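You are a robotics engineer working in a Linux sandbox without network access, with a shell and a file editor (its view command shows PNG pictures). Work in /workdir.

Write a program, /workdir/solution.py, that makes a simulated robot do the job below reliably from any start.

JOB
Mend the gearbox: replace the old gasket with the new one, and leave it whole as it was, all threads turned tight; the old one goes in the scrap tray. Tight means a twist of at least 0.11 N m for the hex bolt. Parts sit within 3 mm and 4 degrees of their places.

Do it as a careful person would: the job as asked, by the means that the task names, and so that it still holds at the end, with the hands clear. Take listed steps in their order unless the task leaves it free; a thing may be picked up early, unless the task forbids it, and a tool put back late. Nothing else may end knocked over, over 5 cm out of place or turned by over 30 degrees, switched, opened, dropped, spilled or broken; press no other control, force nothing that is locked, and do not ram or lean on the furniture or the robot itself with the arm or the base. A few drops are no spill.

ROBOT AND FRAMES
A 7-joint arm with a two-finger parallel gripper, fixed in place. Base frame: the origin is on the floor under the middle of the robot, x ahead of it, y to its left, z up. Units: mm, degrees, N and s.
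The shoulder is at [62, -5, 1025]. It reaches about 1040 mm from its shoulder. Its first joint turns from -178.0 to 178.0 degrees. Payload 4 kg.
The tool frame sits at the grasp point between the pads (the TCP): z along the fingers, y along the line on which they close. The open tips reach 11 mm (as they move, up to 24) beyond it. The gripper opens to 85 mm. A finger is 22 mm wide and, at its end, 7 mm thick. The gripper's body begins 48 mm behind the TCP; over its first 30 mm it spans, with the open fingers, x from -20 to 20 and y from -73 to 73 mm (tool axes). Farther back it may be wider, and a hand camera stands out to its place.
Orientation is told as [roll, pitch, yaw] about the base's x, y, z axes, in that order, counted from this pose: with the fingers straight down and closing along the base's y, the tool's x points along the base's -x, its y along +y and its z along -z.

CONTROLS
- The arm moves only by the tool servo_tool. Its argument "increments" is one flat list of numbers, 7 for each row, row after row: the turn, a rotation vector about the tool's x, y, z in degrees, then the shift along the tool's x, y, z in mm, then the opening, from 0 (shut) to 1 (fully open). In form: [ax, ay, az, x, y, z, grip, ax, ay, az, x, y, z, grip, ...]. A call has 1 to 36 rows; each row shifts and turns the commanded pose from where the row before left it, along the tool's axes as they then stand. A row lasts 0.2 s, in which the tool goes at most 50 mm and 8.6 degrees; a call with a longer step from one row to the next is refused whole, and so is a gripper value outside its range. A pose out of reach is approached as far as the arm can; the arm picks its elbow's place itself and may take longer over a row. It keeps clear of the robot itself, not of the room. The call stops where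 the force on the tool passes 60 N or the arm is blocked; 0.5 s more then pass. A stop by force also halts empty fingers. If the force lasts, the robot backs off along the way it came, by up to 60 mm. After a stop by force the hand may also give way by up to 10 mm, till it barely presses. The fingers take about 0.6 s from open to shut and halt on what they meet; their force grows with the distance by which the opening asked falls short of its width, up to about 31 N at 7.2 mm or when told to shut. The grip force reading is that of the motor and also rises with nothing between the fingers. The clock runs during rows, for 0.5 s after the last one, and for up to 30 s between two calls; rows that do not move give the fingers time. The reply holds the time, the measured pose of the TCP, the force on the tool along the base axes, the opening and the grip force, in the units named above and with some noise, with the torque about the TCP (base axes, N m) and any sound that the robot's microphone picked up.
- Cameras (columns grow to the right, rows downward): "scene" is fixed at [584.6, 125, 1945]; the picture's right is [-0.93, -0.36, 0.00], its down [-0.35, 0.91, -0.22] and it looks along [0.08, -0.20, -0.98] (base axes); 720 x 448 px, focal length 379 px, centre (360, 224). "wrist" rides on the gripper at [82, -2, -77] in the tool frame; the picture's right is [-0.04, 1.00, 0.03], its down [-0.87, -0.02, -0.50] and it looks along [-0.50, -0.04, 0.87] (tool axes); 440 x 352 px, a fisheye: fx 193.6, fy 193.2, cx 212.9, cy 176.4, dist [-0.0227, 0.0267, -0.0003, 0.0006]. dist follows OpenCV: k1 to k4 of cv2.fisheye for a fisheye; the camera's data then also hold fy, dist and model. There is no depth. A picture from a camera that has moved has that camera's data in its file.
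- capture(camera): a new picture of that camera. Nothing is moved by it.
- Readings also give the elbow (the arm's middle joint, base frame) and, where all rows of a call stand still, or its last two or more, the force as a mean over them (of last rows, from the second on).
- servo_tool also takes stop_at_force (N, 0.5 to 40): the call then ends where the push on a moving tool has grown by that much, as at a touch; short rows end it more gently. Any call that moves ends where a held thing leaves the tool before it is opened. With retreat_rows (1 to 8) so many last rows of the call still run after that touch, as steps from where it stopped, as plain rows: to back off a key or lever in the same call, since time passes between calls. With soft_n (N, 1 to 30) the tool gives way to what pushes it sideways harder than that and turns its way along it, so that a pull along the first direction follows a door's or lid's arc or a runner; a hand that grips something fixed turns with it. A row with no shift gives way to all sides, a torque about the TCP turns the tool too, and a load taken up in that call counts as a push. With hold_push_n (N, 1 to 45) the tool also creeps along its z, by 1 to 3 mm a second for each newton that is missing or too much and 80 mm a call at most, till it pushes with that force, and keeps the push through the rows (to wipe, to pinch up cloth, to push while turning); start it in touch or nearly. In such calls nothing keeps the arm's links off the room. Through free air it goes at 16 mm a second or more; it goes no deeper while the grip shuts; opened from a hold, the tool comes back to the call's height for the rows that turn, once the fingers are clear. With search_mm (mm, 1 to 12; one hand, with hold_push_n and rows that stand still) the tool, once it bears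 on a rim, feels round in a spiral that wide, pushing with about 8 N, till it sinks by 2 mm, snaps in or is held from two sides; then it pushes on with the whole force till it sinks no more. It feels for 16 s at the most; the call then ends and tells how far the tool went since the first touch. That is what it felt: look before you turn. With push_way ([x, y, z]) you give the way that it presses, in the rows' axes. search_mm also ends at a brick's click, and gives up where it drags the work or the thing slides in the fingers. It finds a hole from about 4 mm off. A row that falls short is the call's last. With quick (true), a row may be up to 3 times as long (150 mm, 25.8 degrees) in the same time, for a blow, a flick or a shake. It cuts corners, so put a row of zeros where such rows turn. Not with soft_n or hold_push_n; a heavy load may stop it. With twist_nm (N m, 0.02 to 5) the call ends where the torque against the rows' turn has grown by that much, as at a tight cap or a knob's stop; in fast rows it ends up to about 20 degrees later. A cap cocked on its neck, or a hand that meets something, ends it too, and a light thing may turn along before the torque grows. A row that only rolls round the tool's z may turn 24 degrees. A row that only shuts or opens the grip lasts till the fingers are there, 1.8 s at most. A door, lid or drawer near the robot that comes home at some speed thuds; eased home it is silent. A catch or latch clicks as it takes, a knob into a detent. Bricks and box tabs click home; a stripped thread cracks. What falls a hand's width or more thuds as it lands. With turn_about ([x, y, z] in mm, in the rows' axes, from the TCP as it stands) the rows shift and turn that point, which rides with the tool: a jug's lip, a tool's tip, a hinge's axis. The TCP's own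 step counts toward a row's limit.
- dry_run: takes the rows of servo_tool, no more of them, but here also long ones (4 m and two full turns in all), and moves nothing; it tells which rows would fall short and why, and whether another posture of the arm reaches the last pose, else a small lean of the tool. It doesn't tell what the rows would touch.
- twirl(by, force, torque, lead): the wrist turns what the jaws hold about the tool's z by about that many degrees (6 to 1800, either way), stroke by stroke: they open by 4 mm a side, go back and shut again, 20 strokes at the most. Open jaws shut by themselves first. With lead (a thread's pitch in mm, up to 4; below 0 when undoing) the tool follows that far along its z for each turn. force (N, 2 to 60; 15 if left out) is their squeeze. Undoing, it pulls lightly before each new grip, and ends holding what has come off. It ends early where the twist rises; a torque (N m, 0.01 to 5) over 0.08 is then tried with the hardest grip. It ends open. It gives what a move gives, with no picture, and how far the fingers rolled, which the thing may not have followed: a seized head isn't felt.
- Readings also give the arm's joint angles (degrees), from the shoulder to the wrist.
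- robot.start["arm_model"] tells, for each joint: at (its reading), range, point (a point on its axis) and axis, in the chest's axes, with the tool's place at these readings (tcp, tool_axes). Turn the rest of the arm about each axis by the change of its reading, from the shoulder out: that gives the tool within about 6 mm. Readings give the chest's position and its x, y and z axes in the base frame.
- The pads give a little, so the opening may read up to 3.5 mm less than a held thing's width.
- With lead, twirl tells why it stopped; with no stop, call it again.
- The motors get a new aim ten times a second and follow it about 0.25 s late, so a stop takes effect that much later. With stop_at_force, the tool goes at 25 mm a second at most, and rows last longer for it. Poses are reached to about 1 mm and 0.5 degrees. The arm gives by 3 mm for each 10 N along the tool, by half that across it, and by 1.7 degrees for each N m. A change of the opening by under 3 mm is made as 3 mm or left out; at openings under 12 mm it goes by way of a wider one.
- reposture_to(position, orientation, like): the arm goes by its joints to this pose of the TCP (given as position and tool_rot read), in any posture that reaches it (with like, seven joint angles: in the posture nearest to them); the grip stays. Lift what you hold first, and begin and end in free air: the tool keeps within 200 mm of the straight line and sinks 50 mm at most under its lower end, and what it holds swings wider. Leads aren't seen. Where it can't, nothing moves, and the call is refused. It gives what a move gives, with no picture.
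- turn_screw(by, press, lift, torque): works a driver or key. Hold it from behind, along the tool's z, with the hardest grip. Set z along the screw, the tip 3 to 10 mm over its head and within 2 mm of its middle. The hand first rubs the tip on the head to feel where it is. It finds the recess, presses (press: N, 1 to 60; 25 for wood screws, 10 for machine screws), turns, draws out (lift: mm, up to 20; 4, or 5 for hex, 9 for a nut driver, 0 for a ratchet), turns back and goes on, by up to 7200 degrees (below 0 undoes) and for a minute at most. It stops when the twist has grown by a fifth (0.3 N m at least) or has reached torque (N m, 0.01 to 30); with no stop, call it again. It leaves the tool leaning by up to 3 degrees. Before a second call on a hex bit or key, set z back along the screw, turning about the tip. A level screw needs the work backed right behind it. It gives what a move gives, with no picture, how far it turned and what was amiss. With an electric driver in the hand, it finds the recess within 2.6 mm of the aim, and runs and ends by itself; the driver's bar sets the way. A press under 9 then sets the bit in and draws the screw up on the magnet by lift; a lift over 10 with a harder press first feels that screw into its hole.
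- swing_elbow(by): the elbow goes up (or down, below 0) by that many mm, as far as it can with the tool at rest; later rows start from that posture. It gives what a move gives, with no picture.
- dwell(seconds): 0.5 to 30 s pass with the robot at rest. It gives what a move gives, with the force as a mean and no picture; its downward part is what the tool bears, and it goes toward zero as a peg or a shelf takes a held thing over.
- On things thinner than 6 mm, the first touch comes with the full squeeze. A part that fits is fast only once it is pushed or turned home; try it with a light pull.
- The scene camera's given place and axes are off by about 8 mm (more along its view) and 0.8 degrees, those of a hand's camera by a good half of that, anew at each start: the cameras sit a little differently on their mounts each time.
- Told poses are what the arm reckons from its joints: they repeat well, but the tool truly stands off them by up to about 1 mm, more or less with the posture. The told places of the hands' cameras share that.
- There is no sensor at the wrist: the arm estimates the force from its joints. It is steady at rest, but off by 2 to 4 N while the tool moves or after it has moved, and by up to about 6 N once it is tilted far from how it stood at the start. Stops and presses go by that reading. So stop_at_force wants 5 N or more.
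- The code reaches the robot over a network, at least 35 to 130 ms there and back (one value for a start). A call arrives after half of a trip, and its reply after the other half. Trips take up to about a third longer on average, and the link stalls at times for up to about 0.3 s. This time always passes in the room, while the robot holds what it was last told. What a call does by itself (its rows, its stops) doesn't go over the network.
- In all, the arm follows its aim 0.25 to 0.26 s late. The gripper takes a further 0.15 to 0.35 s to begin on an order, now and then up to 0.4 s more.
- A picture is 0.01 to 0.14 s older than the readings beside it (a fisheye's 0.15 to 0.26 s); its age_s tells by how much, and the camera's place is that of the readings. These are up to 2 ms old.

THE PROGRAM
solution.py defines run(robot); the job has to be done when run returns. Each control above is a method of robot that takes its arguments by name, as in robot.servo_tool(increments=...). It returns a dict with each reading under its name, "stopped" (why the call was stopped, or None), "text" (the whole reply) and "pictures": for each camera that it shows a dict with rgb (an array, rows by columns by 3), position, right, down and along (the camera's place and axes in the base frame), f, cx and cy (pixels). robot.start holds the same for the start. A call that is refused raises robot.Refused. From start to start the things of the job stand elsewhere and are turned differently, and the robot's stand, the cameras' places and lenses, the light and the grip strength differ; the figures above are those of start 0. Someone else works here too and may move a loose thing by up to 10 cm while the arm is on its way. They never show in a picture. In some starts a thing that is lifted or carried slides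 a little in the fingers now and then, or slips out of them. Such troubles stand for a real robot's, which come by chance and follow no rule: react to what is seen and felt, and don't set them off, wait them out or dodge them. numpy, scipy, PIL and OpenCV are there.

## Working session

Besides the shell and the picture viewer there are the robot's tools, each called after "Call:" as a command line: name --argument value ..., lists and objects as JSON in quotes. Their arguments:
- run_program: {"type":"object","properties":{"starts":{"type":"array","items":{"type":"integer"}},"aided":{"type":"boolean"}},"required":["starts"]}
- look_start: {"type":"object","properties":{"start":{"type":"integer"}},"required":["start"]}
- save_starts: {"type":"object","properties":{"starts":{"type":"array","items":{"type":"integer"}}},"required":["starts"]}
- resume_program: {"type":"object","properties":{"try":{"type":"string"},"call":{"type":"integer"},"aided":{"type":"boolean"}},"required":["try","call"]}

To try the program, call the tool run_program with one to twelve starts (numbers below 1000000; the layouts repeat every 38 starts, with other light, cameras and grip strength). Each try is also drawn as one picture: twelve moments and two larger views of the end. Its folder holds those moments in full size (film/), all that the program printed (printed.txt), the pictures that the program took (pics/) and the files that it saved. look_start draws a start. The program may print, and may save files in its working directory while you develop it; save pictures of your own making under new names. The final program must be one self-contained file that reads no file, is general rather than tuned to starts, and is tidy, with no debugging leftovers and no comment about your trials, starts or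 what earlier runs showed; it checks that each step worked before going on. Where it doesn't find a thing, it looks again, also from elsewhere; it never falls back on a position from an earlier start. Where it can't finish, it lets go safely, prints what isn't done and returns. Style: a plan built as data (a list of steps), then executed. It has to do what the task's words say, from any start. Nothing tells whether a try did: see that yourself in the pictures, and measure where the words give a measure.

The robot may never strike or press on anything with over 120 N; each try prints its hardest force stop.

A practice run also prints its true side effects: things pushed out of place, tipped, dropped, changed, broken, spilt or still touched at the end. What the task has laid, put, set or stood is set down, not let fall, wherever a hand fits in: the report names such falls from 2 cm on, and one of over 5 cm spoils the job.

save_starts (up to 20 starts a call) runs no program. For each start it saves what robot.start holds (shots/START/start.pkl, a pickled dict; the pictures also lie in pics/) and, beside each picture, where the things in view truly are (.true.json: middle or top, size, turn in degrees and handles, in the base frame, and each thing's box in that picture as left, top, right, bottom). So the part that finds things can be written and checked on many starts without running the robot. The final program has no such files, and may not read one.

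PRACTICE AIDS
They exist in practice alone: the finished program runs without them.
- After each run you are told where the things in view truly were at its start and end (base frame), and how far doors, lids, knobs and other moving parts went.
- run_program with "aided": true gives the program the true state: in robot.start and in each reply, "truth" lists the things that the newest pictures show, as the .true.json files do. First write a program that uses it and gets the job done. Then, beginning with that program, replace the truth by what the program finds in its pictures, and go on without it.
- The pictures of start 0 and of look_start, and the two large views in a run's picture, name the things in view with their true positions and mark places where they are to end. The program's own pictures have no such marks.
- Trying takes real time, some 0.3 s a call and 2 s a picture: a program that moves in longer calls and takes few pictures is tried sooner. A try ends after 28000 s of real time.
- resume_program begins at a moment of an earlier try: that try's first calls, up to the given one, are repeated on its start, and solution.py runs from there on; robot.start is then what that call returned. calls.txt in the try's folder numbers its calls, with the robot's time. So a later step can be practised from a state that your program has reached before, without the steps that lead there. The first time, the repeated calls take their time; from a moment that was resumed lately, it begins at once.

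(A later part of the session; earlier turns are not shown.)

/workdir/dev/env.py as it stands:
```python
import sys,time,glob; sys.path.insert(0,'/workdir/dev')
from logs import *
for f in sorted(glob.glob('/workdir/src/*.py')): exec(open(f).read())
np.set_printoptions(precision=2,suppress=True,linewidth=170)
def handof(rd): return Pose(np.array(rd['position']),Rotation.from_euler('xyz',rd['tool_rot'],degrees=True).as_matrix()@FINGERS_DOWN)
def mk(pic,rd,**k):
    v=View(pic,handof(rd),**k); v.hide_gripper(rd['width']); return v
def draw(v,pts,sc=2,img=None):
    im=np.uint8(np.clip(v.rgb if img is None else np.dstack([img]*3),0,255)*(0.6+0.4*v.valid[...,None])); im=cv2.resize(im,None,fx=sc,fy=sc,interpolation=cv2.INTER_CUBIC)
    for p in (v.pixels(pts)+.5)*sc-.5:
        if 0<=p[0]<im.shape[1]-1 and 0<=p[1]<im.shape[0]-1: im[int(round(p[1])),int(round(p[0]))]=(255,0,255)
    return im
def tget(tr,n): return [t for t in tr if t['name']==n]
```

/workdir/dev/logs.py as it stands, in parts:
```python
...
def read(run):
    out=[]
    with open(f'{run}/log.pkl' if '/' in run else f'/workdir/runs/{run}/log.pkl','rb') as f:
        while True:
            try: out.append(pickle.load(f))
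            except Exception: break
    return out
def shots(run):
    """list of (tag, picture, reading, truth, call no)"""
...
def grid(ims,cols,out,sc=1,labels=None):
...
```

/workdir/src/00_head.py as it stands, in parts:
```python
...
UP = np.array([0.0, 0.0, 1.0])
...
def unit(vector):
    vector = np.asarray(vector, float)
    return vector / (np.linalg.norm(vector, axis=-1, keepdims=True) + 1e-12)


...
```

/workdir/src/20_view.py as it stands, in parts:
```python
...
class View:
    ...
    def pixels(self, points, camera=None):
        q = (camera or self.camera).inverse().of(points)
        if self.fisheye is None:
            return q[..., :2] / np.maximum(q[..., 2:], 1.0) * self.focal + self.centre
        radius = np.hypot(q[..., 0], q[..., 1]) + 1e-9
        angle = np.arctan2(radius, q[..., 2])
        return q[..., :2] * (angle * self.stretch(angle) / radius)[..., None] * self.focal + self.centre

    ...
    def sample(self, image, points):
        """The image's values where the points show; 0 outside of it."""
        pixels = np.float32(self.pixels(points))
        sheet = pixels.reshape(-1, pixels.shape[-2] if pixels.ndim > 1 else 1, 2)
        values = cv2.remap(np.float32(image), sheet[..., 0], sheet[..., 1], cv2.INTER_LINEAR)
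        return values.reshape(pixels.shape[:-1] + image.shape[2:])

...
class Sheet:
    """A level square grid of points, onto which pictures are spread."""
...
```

Call:
run_program --starts '[3,4,6,7,8,9]' --aided true

```text
start 3: the program ran to its end; ended at 136 s after 63 calls; force stops 0; side effects: none; picture: runs/047_start3/film.png
truly, at the start (base frame, mm): new gasket middle [697.0, 229.0, 813.0], turned -120.0 degrees; side cover middle [670.0, -109.0, 871.0], turned -91.0 degrees; hex bolt middle [626.0, -45.0, 863.0], turned -91.0 degrees; hex bolt middle [702.0, -163.0, 865.0], turned -132.0 degrees; hex bolt middle [628.0, -161.0, 863.0], turned -91.0 degrees; old gasket middle [658.0, -109.0, 850.0], turned -91.0 degrees; scrap top [666.0, -341.0, 800.0], turned -82.0 degrees
truly, at the end (base frame, mm): new gasket middle [698.0, 229.0, 813.0], turned -120.0 degrees; side cover middle [670.0, -109.0, 871.0], turned -91.0 degrees; hex bolt middle [710.0, -47.0, 863.0], turned -91.0 degrees; hex bolt middle [626.0, -45.0, 863.0], turned -91.0 degrees; hex bolt middle [702.0, -163.0, 865.0], turned -132.0 degrees; hex bolt middle [628.0, -161.0, 863.0], turned -91.0 degrees; old gasket middle [658.0, -109.0, 850.0], turned -91.0 degrees; scrap top [666.0, -341.0, 800.0], turned -82.0 degrees; bolt block middle [715.0, 79.0, 815.0], turned -48.0 degrees
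truly, parts that move: fuel tap turns from 0 (shut) to 60 (open) degrees: 0.1 at the start, 0.1 to 0.1 on the way, 0.1 at the end; choke lever turns from 0 (shut) to 45 (open) degrees: -0 at the start, -0 to -0 on the way, -0 at the end; throttle lever turns from 0 (shut) to 30 (open) degrees: 0 at the start, 0 to 0 on the way, 0 at the end; ignition switch turns from 0 (shut) to 90 (open) degrees: 0 at the start, 0 to 0 on the way, 0 at the end
t 0.3840212746166799
grip [ -9.84055117 -62.79691933   0.        ] -90 22.6
carried 22.6 0.12228369676507496
The gearbox is mended.

start 4: the program ran to its end; ended at 216 s after 99 calls; force stops 0; side effects: none; picture: runs/047_start4/film.png
truly, at the start (base frame, mm): new gasket middle [671.0, 261.0, 818.0], turned -61.0 degrees; side cover middle [620.0, -60.0, 877.0], turned -95.0 degrees; hex bolt middle [579.0, 10.0, 871.0], turned 168.0 degrees; hex bolt middle [573.0, -111.0, 870.0], turned -37.0 degrees; old gasket middle [607.0, -59.0, 855.0], turned -95.0 degrees; scrap top [602.0, -292.0, 803.0], turned -109.0 degrees
truly, at the end (base frame, mm): new gasket middle [671.0, 261.0, 818.0], turned -61.0 degrees; side cover middle [620.0, -60.0, 877.0], turned -95.0 degrees; hex bolt middle [666.0, 2.0, 871.0], turned 11.0 degrees; hex bolt middle [579.0, 10.0, 871.0], turned 168.0 degrees; hex bolt middle [649.0, -118.0, 869.0], turned -95.0 degrees; hex bolt middle [573.0, -111.0, 870.0], turned -37.0 degrees; old gasket middle [607.0, -59.0, 855.0], turned -95.0 degrees; scrap top [602.0, -292.0, 803.0], turned -109.0 degrees; bolt block middle [612.0, 119.0, 815.0], turned -129.0 degrees; scrap tray middle [602.0, -292.0, 814.0], turned -109.0 degrees
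truly, parts that move: choke lever turns from 0 (shut) to 45 (open) degrees: -0 at the start, -0 to -0 on the way, -0 at the end; fuel tap turns from 0 (shut) to 60 (open) degrees: 0.1 at the start, 0.1 to 0.1 on the way, 0.1 at the end; throttle lever turns from 0 (shut) to 30 (open) degrees: 0 at the start, 0 to 0 on the way, 0 at the end; ignition switch turns from 0 (shut) to 90 (open) degrees: 0 at the start, 0 to 0 on the way, 0 at the end
t 0.47460521613670603
grip [ 3.1717029  42.83046452  0.        ] -10.2 7.6
carried 7.6 0.20740921568323417
The gearbox is mended.

start 6: the program ran to its end; ended at 146 s after 63 calls; force stops 0; side effects: none; picture: runs/047_start6/film.png
truly, at the start (base frame, mm): new gasket middle [651.0, 311.0, 827.0], turned 56.0 degrees; side cover middle [595.0, -38.0, 883.0], turned -87.0 degrees; hex bolt middle [629.0, 27.0, 878.0], turned -95.0 degrees; hex bolt middle [547.0, 22.0, 875.0], turned -87.0 degrees; hex bolt middle [631.0, -88.0, 876.0], turned -108.0 degrees; hex bolt middle [558.0, -92.0, 878.0], turned -117.0 degrees; old gasket middle [583.0, -38.0, 862.0], turned -87.0 degrees; scrap top [686.0, -264.0, 813.0], turned -96.0 degrees; scrap tray middle [686.0, -264.0, 825.0], turned -96.0 degrees; bolt block middle [568.0, 91.0, 828.0], turned -101.0 degrees
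truly, at the end (base frame, mm): new gasket middle [651.0, 310.0, 827.0], turned 56.0 degrees; side cover middle [595.0, -38.0, 883.0], turned -87.0 degrees; hex bolt middle [629.0, 27.0, 878.0], turned -95.0 degrees; hex bolt middle [547.0, 22.0, 875.0], turned -87.0 degrees; hex bolt middle [631.0, -88.0, 876.0], turned -108.0 degrees; hex bolt middle [558.0, -92.0, 878.0], turned -117.0 degrees; old gasket middle [583.0, -38.0, 862.0], turned -87.0 degrees; scrap top [686.0, -264.0, 813.0], turned -96.0 degrees; bolt block middle [568.0, 89.0, 828.0], turned -168.0 degrees
truly, parts that move: choke lever turns from 0 (shut) to 45 (open) degrees: -0 at the start, -0 to -0 on the way, -0 at the end; fuel tap turns from 0 (shut) to 60 (open) degrees: 0.1 at the start, 0.1 to 0.1 on the way, 0.1 at the end; throttle lever turns from 0 (shut) to 30 (open) degrees: 0 at the start, 0 to 0 on the way, 0 at the end; ignition switch turns from 0 (shut) to 90 (open) degrees: 0 at the start, 0 to 0 on the way, 0 at the end; starter lever turns from 0 (shut) to 90 (open) degrees: -0 at the start, -0 to -0 on the way, -0 at the end
t 0.5174317874078043
grip [15.08057852 38.56506076  0.        ] -10.2 7.5
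carried 7.5 0.19039278618684427
The gearbox is mended.

start 7: the program ran to its end; ended at 251 s after 113 calls; force stops 0; side effects: none; picture: runs/047_start7/film.png
truly, at the start (base frame, mm): new gasket middle [710.0, 326.0, 809.0], turned -97.0 degrees; side cover middle [674.0, 1.0, 866.0], turned -94.0 degrees; hex bolt middle [718.0, 63.0, 858.0], turned -94.0 degrees; hex bolt middle [634.0, 68.0, 858.0], turned -94.0 degrees; hex bolt middle [705.0, -55.0, 859.0], turned 88.0 degrees; hex bolt middle [631.0, -50.0, 859.0], turned -94.0 degrees; old gasket middle [663.0, 2.0, 845.0], turned -94.0 degrees; scrap top [746.0, -235.0, 795.0], turned -50.0 degrees
truly, at the end (base frame, mm): new gasket middle [710.0, 326.0, 809.0], turned -97.0 degrees; side cover middle [674.0, 1.0, 866.0], turned -94.0 degrees; hex bolt middle [718.0, 63.0, 858.0], turned -94.0 degrees; hex bolt middle [634.0, 68.0, 858.0], turned -94.0 degrees; hex bolt middle [705.0, -55.0, 859.0], turned 88.0 degrees; hex bolt middle [631.0, -50.0, 859.0], turned -94.0 degrees; old gasket middle [663.0, 2.0, 845.0], turned -94.0 degrees; scrap top [746.0, -235.0, 795.0], turned -50.0 degrees; bolt block middle [731.0, 157.0, 806.0], turned -110.0 degrees
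truly, parts that move: fuel tap turns from 0 (shut) to 60 (open) degrees: 0.1 at the start, 0.1 to 0.1 on the way, 0.1 at the end; choke lever turns from 0 (shut) to 45 (open) degrees: -0 at the start, -0 to -0 on the way, -0 at the end; throttle lever turns from 0 (shut) to 30 (open) degrees: 0 at the start, 0 to 0 on the way, 0 at the end; ignition switch turns from 0 (shut) to 90 (open) degrees: 0 at the start, 0 to 0 on the way, 0 at the end
t 0.4985594697714987
grip [ 30.94116434 -36.78698166   0.        ] 10.2 7.6
carried 7.6 0.31234973533484295
The gearbox is mended.

start 8: the program ran to its end; ended at 315 s after 161 calls; force stops 0; side effects: none; picture: runs/047_start8/film.png
truly, at the start (base frame, mm): new gasket middle [579.0, 310.0, 814.0], turned 131.0 degrees; side cover middle [546.0, -44.0, 872.0], turned -89.0 degrees; hex bolt middle [583.0, 20.0, 865.0], turned -169.0 degrees; hex bolt middle [500.0, 19.0, 866.0], turned 145.0 degrees; hex bolt middle [580.0, -97.0, 865.0], turned -89.0 degrees; hex bolt middle [507.0, -98.0, 866.0], turned -31.0 degrees; old gasket middle [534.0, -44.0, 852.0], turned -89.0 degrees; scrap top [585.0, -270.0, 802.0], turned -93.0 degrees; scrap tray middle [585.0, -270.0, 812.0], turned -93.0 degrees
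truly, at the end (base frame, mm): new gasket middle [579.0, 309.0, 814.0], turned 131.0 degrees; side cover middle [546.0, -44.0, 872.0], turned -89.0 degrees; hex bolt middle [583.0, 20.0, 865.0], turned -169.0 degrees; hex bolt middle [500.0, 19.0, 866.0], turned 145.0 degrees; hex bolt middle [580.0, -97.0, 865.0], turned -89.0 degrees; hex bolt middle [507.0, -98.0, 866.0], turned -31.0 degrees; old gasket middle [534.0, -44.0, 852.0], turned -89.0 degrees; scrap top [585.0, -270.0, 802.0], turned -93.0 degrees; bolt block middle [581.0, 133.0, 813.0], turned -97.0 degrees; scrap tray middle [585.0, -270.0, 812.0], turned -93.0 degrees; gasket rest middle [578.0, 291.0, 805.0], turned -46.0 degrees
truly, parts that move: choke lever turns from 0 (shut) to 45 (open) degrees: -0 at the start, -0 to -0 on the way, -0 at the end; fuel tap turns from 0 (shut) to 60 (open) degrees: 0.1 at the start, 0.1 to 0.1 on the way, 0.1 at the end; throttle lever turns from 0 (shut) to 30 (open) degrees: 0 at the start, 0 to 0 on the way, 0 at the end; ignition switch turns from 0 (shut) to 90 (open) degrees: 0 at the start, 0 to 0 on the way, 0 at the end
t 0.48233471053661103
Trouble with the step 'again': the new gasket could not be gripped
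grip [ 18.25963943 -38.36634284   0.        ] 10.2 7.6
carried 7.6 0.2972377662416989
The gearbox is mended.

start 9: the program ran to its end; ended at 210 s after 117 calls; force stops 1, the hardest at 60 N; side effects: gc gasket was dropped, not set down; picture: runs/047_start9/film.png
truly, at the start (base frame, mm): new gasket middle [618.0, 184.0, 824.0], turned 123.0 degrees; side cover middle [563.0, -135.0, 884.0], turned -91.0 degrees; hex bolt middle [603.0, -71.0, 877.0], turned -151.0 degrees; hex bolt middle [519.0, -70.0, 876.0], turned -91.0 degrees; hex bolt middle [596.0, -189.0, 878.0], turned -17.0 degrees; hex bolt middle [522.0, -188.0, 878.0], turned -10.0 degrees; old gasket middle [551.0, -134.0, 863.0], turned -91.0 degrees; scrap top [591.0, -381.0, 813.0], turned -99.0 degrees; scrap tray middle [591.0, -381.0, 824.0], turned -99.0 degrees; bolt block middle [541.0, -11.0, 826.0], turned 89.0 degrees
truly, at the end (base frame, mm): new gasket middle [586.0, 68.0, 813.0], turned -175.0 degrees; side cover middle [563.0, -135.0, 884.0], turned -91.0 degrees; hex bolt middle [603.0, -71.0, 877.0], turned -151.0 degrees; hex bolt middle [519.0, -70.0, 876.0], turned -91.0 degrees; hex bolt middle [596.0, -189.0, 878.0], turned -17.0 degrees; hex bolt middle [522.0, -188.0, 878.0], turned -10.0 degrees; old gasket middle [551.0, -134.0, 863.0], turned -91.0 degrees; scrap top [591.0, -381.0, 813.0], turned -99.0 degrees; bolt block middle [542.0, -13.0, 826.0], turned 88.0 degrees; gasket rest middle [622.0, 183.0, 816.0], turned -88.0 degrees
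truly, parts that move: throttle lever turns from 0 (shut) to 30 (open) degrees: 0 at the start, 0 to 0 on the way, 0 at the end; choke lever turns from 0 (shut) to 45 (open) degrees: -0 at the start, -0 to -0 on the way, -0 at the end; fuel tap turns from 0 (shut) to 60 (open) degrees: 0.1 at the start, 0.1 to 0.1 on the way, 0.1 at the end; ignition switch turns from 0 (shut) to 90 (open) degrees: 0 at the start, 0 to 0 on the way, 0 at the end
Trouble with the step 'drop': the new gasket slipped out of the fingers
t 0.3902644712901747
Trouble with the step 'again': the new gasket could not be gripped
Trouble with the step 'again': stopped in row 9: the force on the tool passed its limit at 60 N (the readings are from after the stop); the commanded pose is now the measured one
Not done: again
```

```bash
cd /workdir && python3 dev/trace.py 047_start9 'drop|again' | cut -c1-140 | grep -vE "w 8[45]" | grep -E -B4 -A2 "trouble|passed its" | head -60; python3 - <<'E'
exec(open('/workdir/dev/env.py').read())
S=shots('047_start9'); S=[s for s in S if s[0]=='again']
grid([s[1]['rgb'] for s in (S[0],S[3],S[-2],S[-1])],4,'/workdir/tmp/a.png',0.9,[s[4] for s in (S[0],S[3],S[-2],S[-1])])
E
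```

```text
32 servo 72.1 [572.7, 165.8, 843.5] [  0   0 113] F [-1  1  0] w 18.1   
     lower -0.5
33 servo 73.2 [572.8, 165.8, 843.6] [  0   0 113] F [-1  1  0] w 7.6   
34 servo 75.6 [573.0, 165.7, 875.7] [  0   0 113] F [ 0  1 -3] w 0.0 stopped in row 9: the held thing left the tool; the commande  
     trouble Unfinished('the new gasket slipped out of the fingers')
35 servo 77.0 [573.0, 165.7, 875.8] [  0   0 113] F [ 0  1 -3] w 24.9   
## 4 drop @ 35
--
94 servo 175.9 [597.2, 122.7, 836.9] [ 0 -4 96] F [-2  0  3] w 35.9   
     lower 2.0
95 servo 176.6 [597.2, 122.7, 836.9] [ 0 -4 96] F [-2  0  3] w 35.9   
96 servo 178.2 [597.3, 122.3, 866.8] [ 0 -4 96] F [-1  0 -1] w 35.9   
     trouble Unfinished('the new gasket could not be gripped')
## 5 again @ 96
97 servo 182.5 [581.4, 18.1, 863.0] [ -4  -1 175] F [-1  2  1] w 18.1   
--
113 servo 203.1 [567.6, 19.2, 862.8] [ -3   0 175] F [-2  2  3] w 18.1 stopped in row 4: the force on the tool changed by as much a  
     lower 31.9
114 servo 203.9 [568.1, 19.0, 863.0] [ -4   0 175] F [-3  2  2] w 18.1   
115 servo 204.6 [568.1, 19.0, 863.0] [ -4   0 175] F [-2  2  2] w 18.1   
116 servo 206.9 [593.3, 16.5, 863.0] [ -4  -1 175] F [0 1 0] w 18.1 stopped in row 9: the force on the tool passed its limit at   
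     trouble Unfinished('stopped in row 9: the force on the tool passed its limit at 60 N (the readings are from after the stop); the comman
```

View /workdir/tmp/a.png

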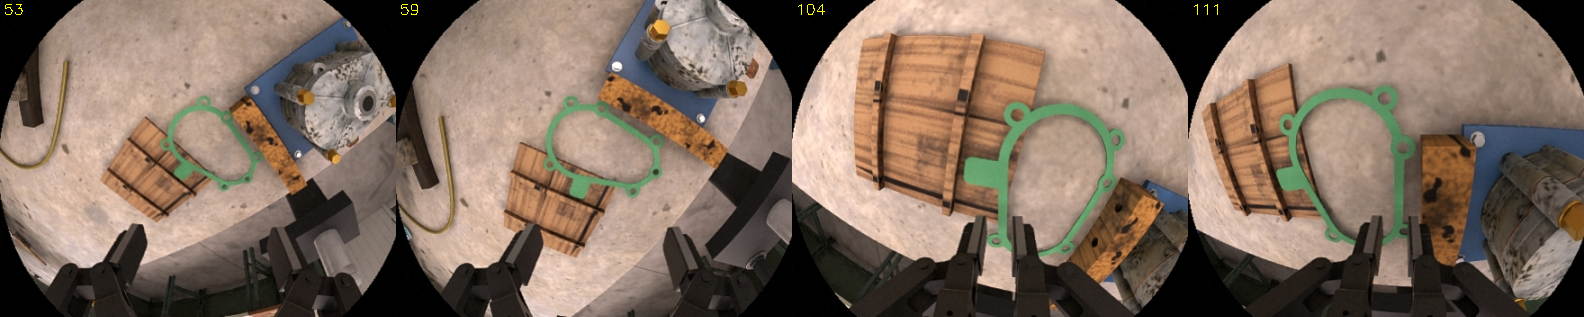

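```bash
cd /workdir && python3 - <<'E'
exec(open('/workdir/dev/env.py').read())
ims=[];lab=[]
for run,ns in (('046_start116',(203,226,232,294)),('038_start33',(216,218))):
  S=shots(run)
  for s in S:
    if s[4] not in ns: continue
    B=tget(s[3],'hex bolt'); b=max(B,key=lambda t:t['tilt']); print(s[4],b)
    v=mk(s[1],s[2]); c=np.int32(np.clip(v.pixels(np.array(b['centre'],float)),44,[396,308]))
    ims+=[s[1]['rgb'],cv2.resize(s[1]['rgb'][c[1]-44:c[1]+44,c[0]-44:c[0]+44],None,fx=4,fy=4,interpolation=cv2.INTER_CUBIC)]; lab+=[s[4],'']
grid(ims,4,'/workdir/tmp/a.png',0.9,lab)
E
grep -n -A25 "class Bolt" old1/*.py | head -60
```

```text
203 {'name': 'hex bolt', 'centre': [856.0, 35.0, 806.0], 'size': [16.0, 16.0, 42.0], 'yaw': 16.0, 'tilt': 80, 'foot_top_z': [793.0, 819.0]}
226 {'name': 'hex bolt', 'centre': [856.0, 35.0, 806.0], 'size': [16.0, 16.0, 42.0], 'yaw': 16.0, 'tilt': 80, 'foot_top_z': [793.0, 819.0]}
232 {'name': 'hex bolt', 'centre': [856.0, 35.0, 806.0], 'size': [16.0, 16.0, 42.0], 'yaw': 16.0, 'tilt': 80, 'foot_top_z': [793.0, 819.0]}
294 {'name': 'hex bolt', 'centre': [856.0, 35.0, 806.0], 'size': [16.0, 16.0, 42.0], 'yaw': 16.0, 'tilt': 80, 'foot_top_z': [793.0, 819.0]}
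216 {'name': 'hex bolt', 'centre': [645.0, -75.0, 869.0], 'size': [16.0, 16.0, 42.0], 'yaw': 20.0, 'tilt': 0, 'foot_top_z': [848.0, 890.0]}
218 {'name': 'hex bolt', 'centre': [844.0, 66.0, 802.0], 'size': [16.0, 16.0, 42.0], 'yaw': 145.0, 'tilt': 80, 'foot_top_z': [787.0, 816.0]}
old1/40_parts.py:80:class Bolt(Part):
old1/40_parts.py-81-    least_share = 0.45
old1/40_parts.py-82-
old1/40_parts.py-83-    def fit(self, views, pose, free, firm):
old1/40_parts.py-84-        return fit_bolt(views, self.size, pose, [axis for axis in free if axis != 5], firm)
old1/40_parts.py-85-
old1/40_parts.py-86-    def guesses(self, views, middle, half, floors):
old1/40_parts.py-87-        return []
old1/40_parts.py-88-
old1/40_parts.py-89-    def grips(self):
old1/40_parts.py-90-        return [Grip(UP * (BOLT_LENGTH * self.size - 3), 3.5, 0, 25, HEAD_WIDTH * self.size + 1, 3)]
old1/40_parts.py-91-
old1/40_parts.py-92-
```

View /workdir/tmp/a.png

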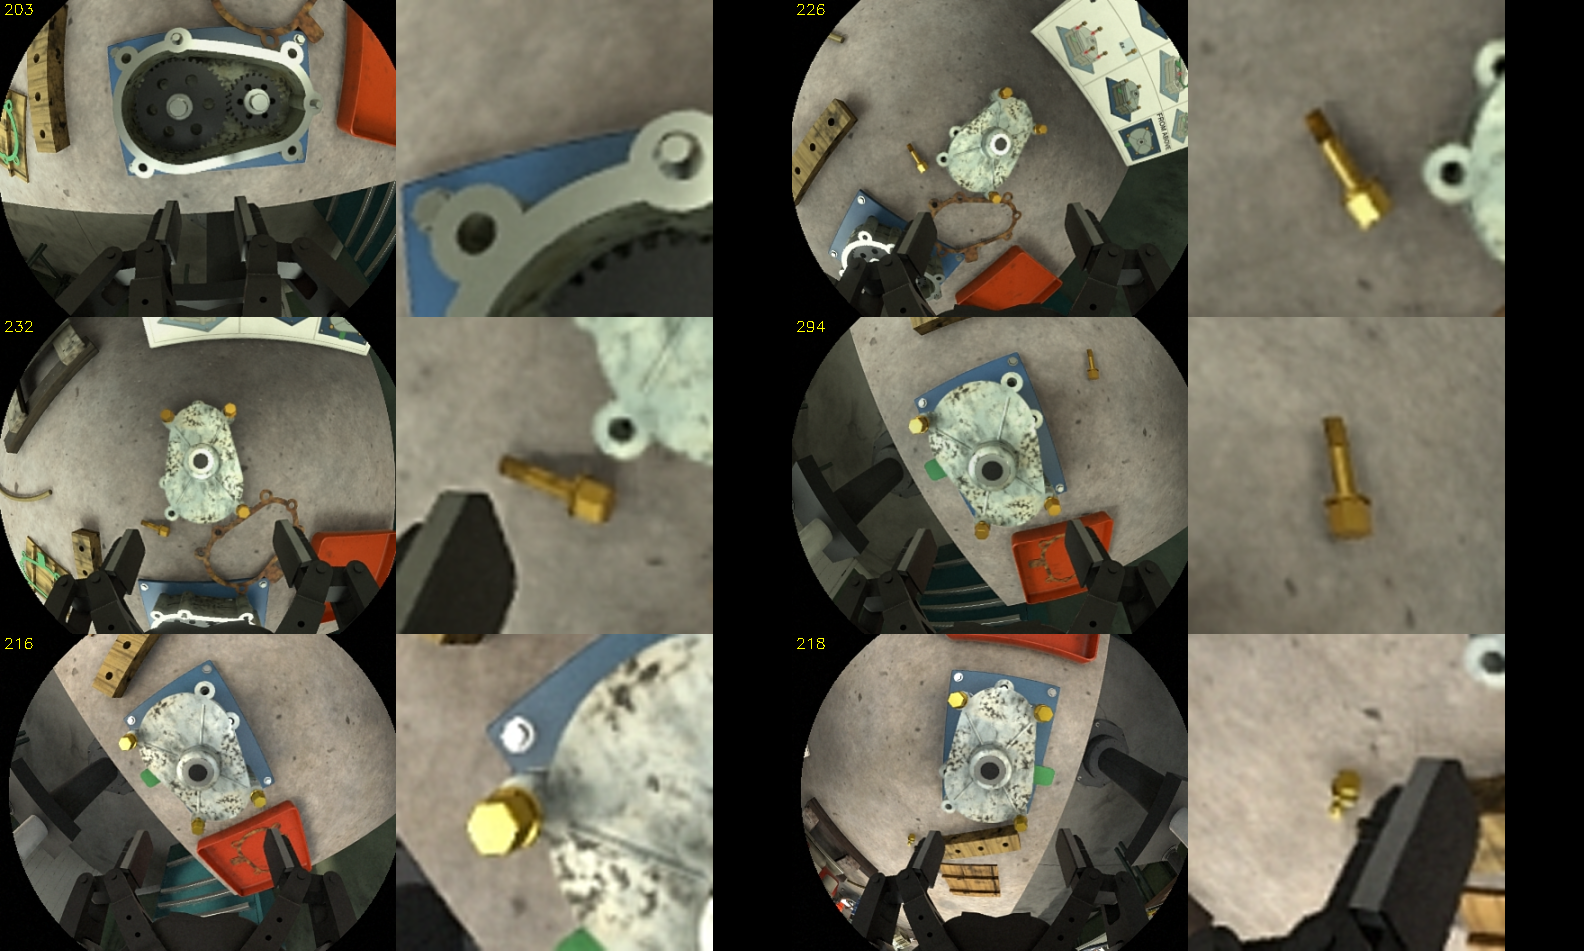

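```bash
cd /workdir && python3 - <<'E'
exec(open('/workdir/dev/env.py').read())
ims=[]
S=shots('046_start116')
for s in S:
    if s[4] in (121,180,226,230):
        v=mk(s[1],s[2]); sh=Sheet(np.array([1130,-60,799.]),190,0.5); ims.append(np.uint8(v.sample(v.raw,sh.points)).transpose(1,0,2)[::-1,::-1])
grid(ims[:1]+ims[2:3],2,'/workdir/tmp/a.png',1)
E
grep -n -A42 "def fit_bolt" old1/*.py | cut -d- -f3- | head -70; grep -n "BOLT_LENGTH\|SHANK\|BOLT_PROFILE" old1/30*.py
```

```text
    """Fit a bolt's silhouette to the brass in the pictures; returns the pose and the share of it that is brass."""
    core, free, windows = bolt_core(size), list(free), []
    for view in views:
        near = np.zeros(view.valid.shape, np.uint8)
        width = int(2 * 14 * view.focal[0] / np.linalg.norm(pose.of(core[-1]) - view.camera.p))
        cv2.polylines(near, [np.int32(np.clip(view.pixels(pose.of(core)), -2000, 2000))], False, 1, width)
        rows, columns = np.nonzero(near * view.valid * (view.raw.min(-1) < 215))
        windows.append((view.camera.p, view.rays(np.c_[columns, rows]), brassy(view)[rows, columns]))
    brass = np.concatenate([window[2] for window in windows])

    def silhouette(values, blur):
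        shares = []
        for eye, rays, _ in windows:
            balls = pose.freed(free, values).of(core) - eye
            gap = np.sqrt(np.maximum((balls ** 2).sum(1) - (rays @ balls.T) ** 2, 0)).min(1) - 3 * size
            shares.append(0.5 - 0.5 * np.tanh(gap / blur))
        return np.concatenate(shares)

    values = np.zeros(len(free))
    for blur in (3.0, 1.0):
        values = least_squares(lambda v: np.r_[silhouette(v, blur) - brass, firm * v], values, max_nfev=20).x
    inside = silhouette(values, 1.0) > 0.7
    return pose.freed(free, values), brass[inside].sum() / max(inside.sum(), 20)


10:BOLT_LENGTH, HEAD_WIDTH, TIGHT_TIP, THREAD_DEPTH, PITCH = 42.0, 13.0, -9.6, 7.0, 1.25
```

View /workdir/tmp/a.png

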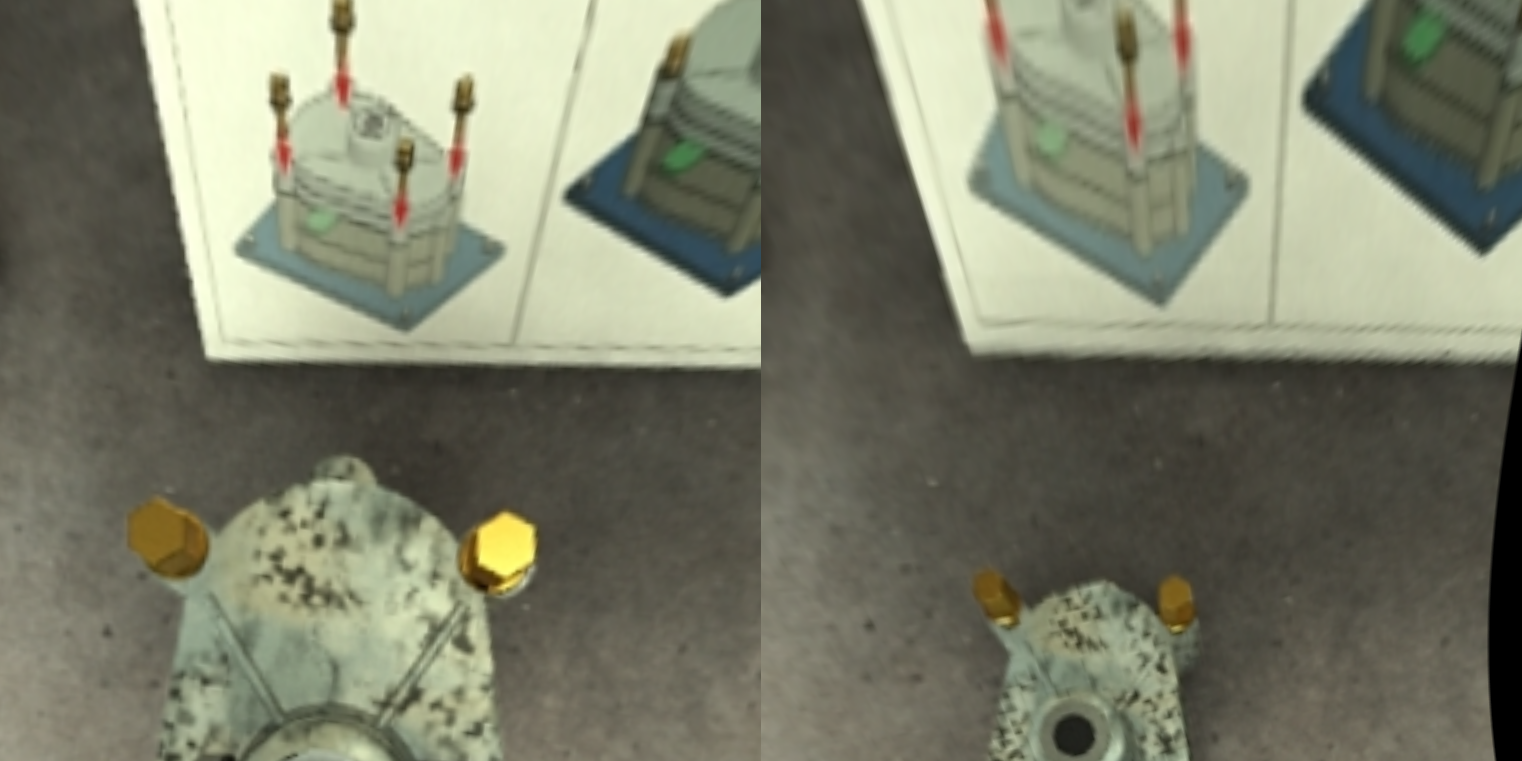

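```bash
cd /workdir && python3 - <<'E'
exec(open('/workdir/dev/env.py').read())
ims=[]
for run,n in (('046_start116',121),('046_start116',180)):
    s=[s for s in shots(run) if s[4]==n][0]; v=mk(s[1],s[2])
    d=unit(np.array([1200,-180,950.])-v.camera.p); r=unit(np.cross(d,UP)); dn=np.cross(d,r)
    u,w=np.meshgrid(np.linspace(-.9,.9,800),np.linspace(-.6,.6,533))
    ims.append(np.uint8(v.sample(v.raw,v.camera.p+100*(d+u[...,None]*r+w[...,None]*dn))))
grid(ims,2,'/workdir/tmp/a.png',1)
E
grep -n -A8 "def bolt_core" old1/*.py | cut -d- -f3-; grep -n -i -B2 -A22 "def insert_bolt\|def put_bolt\|def refit_bolt\|def start_bolt" old1/50*.py | cut -d- -f2- | head -50
```

```text
old1/30_shapes.py:57:def bolt_core(size):
    """The middles of balls of 3 mm radius that fill a bolt."""
    shank = np.outer(np.linspace(2.5, 39, 14), UP)
    head = [UP * z + radius * heading(np.arange(0, 360, 45)) for z, radius in ((33.5, 4.7), (39.3, 4.2))]
    return size * np.concatenate([shank, *head])


def fit_bolt(views, size, pose, free, firm=1e-3):
    """Fit a bolt's silhouette to the brass in the pictures; returns the pose and the share of it that is brass."""
            raise Unfinished("the cover does not lie on its seat")

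351:    def insert_bolt(self, n):
        bolt, place = self.bolts[n], self.hole(n, THREAD_DEPTH)
        self.pick(bolt, bolt.grips(), place, self.floors())
        self.place(place, 32, 4)

    def screw_in_bolt(self, n):
        self.to_head(n, THREAD_DEPTH, STROKE / 2)
        for _ in range(6):
            if self.arm.spin(1, 25):
                break
        self.arm.jaws(25)
        self.arm.go(self.arm.aim.shifted(UP * 18))

    def tighten_bolt(self, n):
        arm, bolt = self.arm, self.bolts[n]
        self.to_head(n, 0.5, 0)
        tight = any("rose to the torque" in arm.twirl(by=720, force=30, torque=TORQUE, lead=PITCH) for _ in range(2))
        arm.go(arm.aim.shifted(UP * 18), opening=25)
        if not tight:
            raise Unfinished(f"{bolt.name} does not come tight")

    def inspect(self):
        views = [self.look(self.seat.of(UP * COVER_HEIGHT), yaw, pitch, 170) for yaw, pitch in ((90, 5), (0, 25), (-90, 5))]Traceback (most recent call last):
  File "<stdin>", line 4, in <module>
IndexError: list index out of range
```

View /workdir/tmp/a.png

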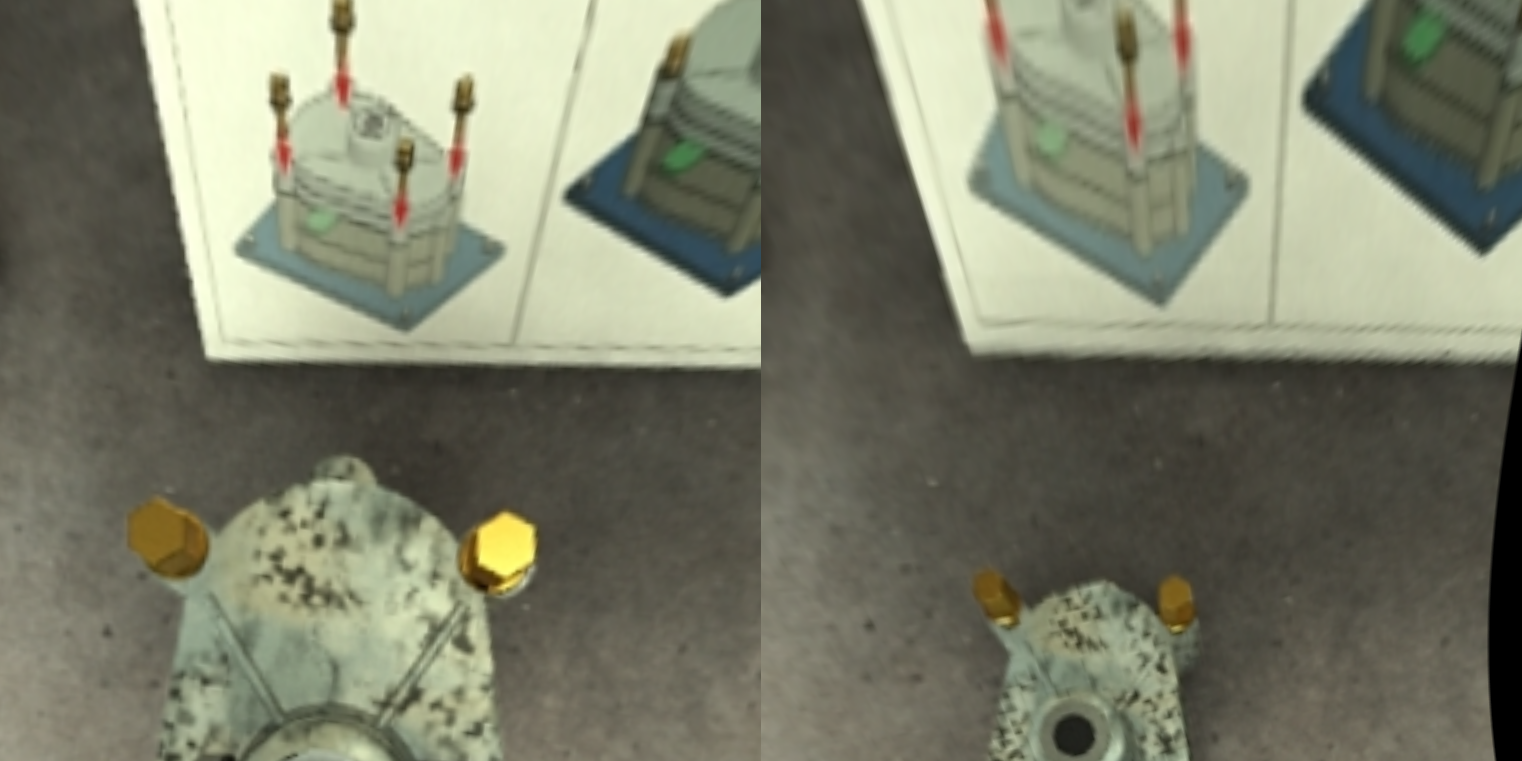

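```bash
cd /workdir && python3 - <<'E'
exec(open('/workdir/dev/env.py').read())
ims=[]
for run,n in (('046_start116',226),('046_start116',4)):
    s=[s for s in shots(run) if s[4]==n][0]; v=mk(s[1],s[2])
    d=unit(np.array([1150,-100,930.])-v.camera.p); r=unit(np.cross(d,UP)); dn=np.cross(d,r); k=1 if n>10 else 0.6
    u,w=np.meshgrid(k*np.linspace(-.8,.8,700),k*np.linspace(-.6,.6,525))
    ims.append(np.uint8(v.sample(v.raw,v.camera.p+100*(d+u[...,None]*r+w[...,None]*dn))))
grid(ims,2,'/workdir/tmp/a.png',1)
E
```

```text
(no output)
```

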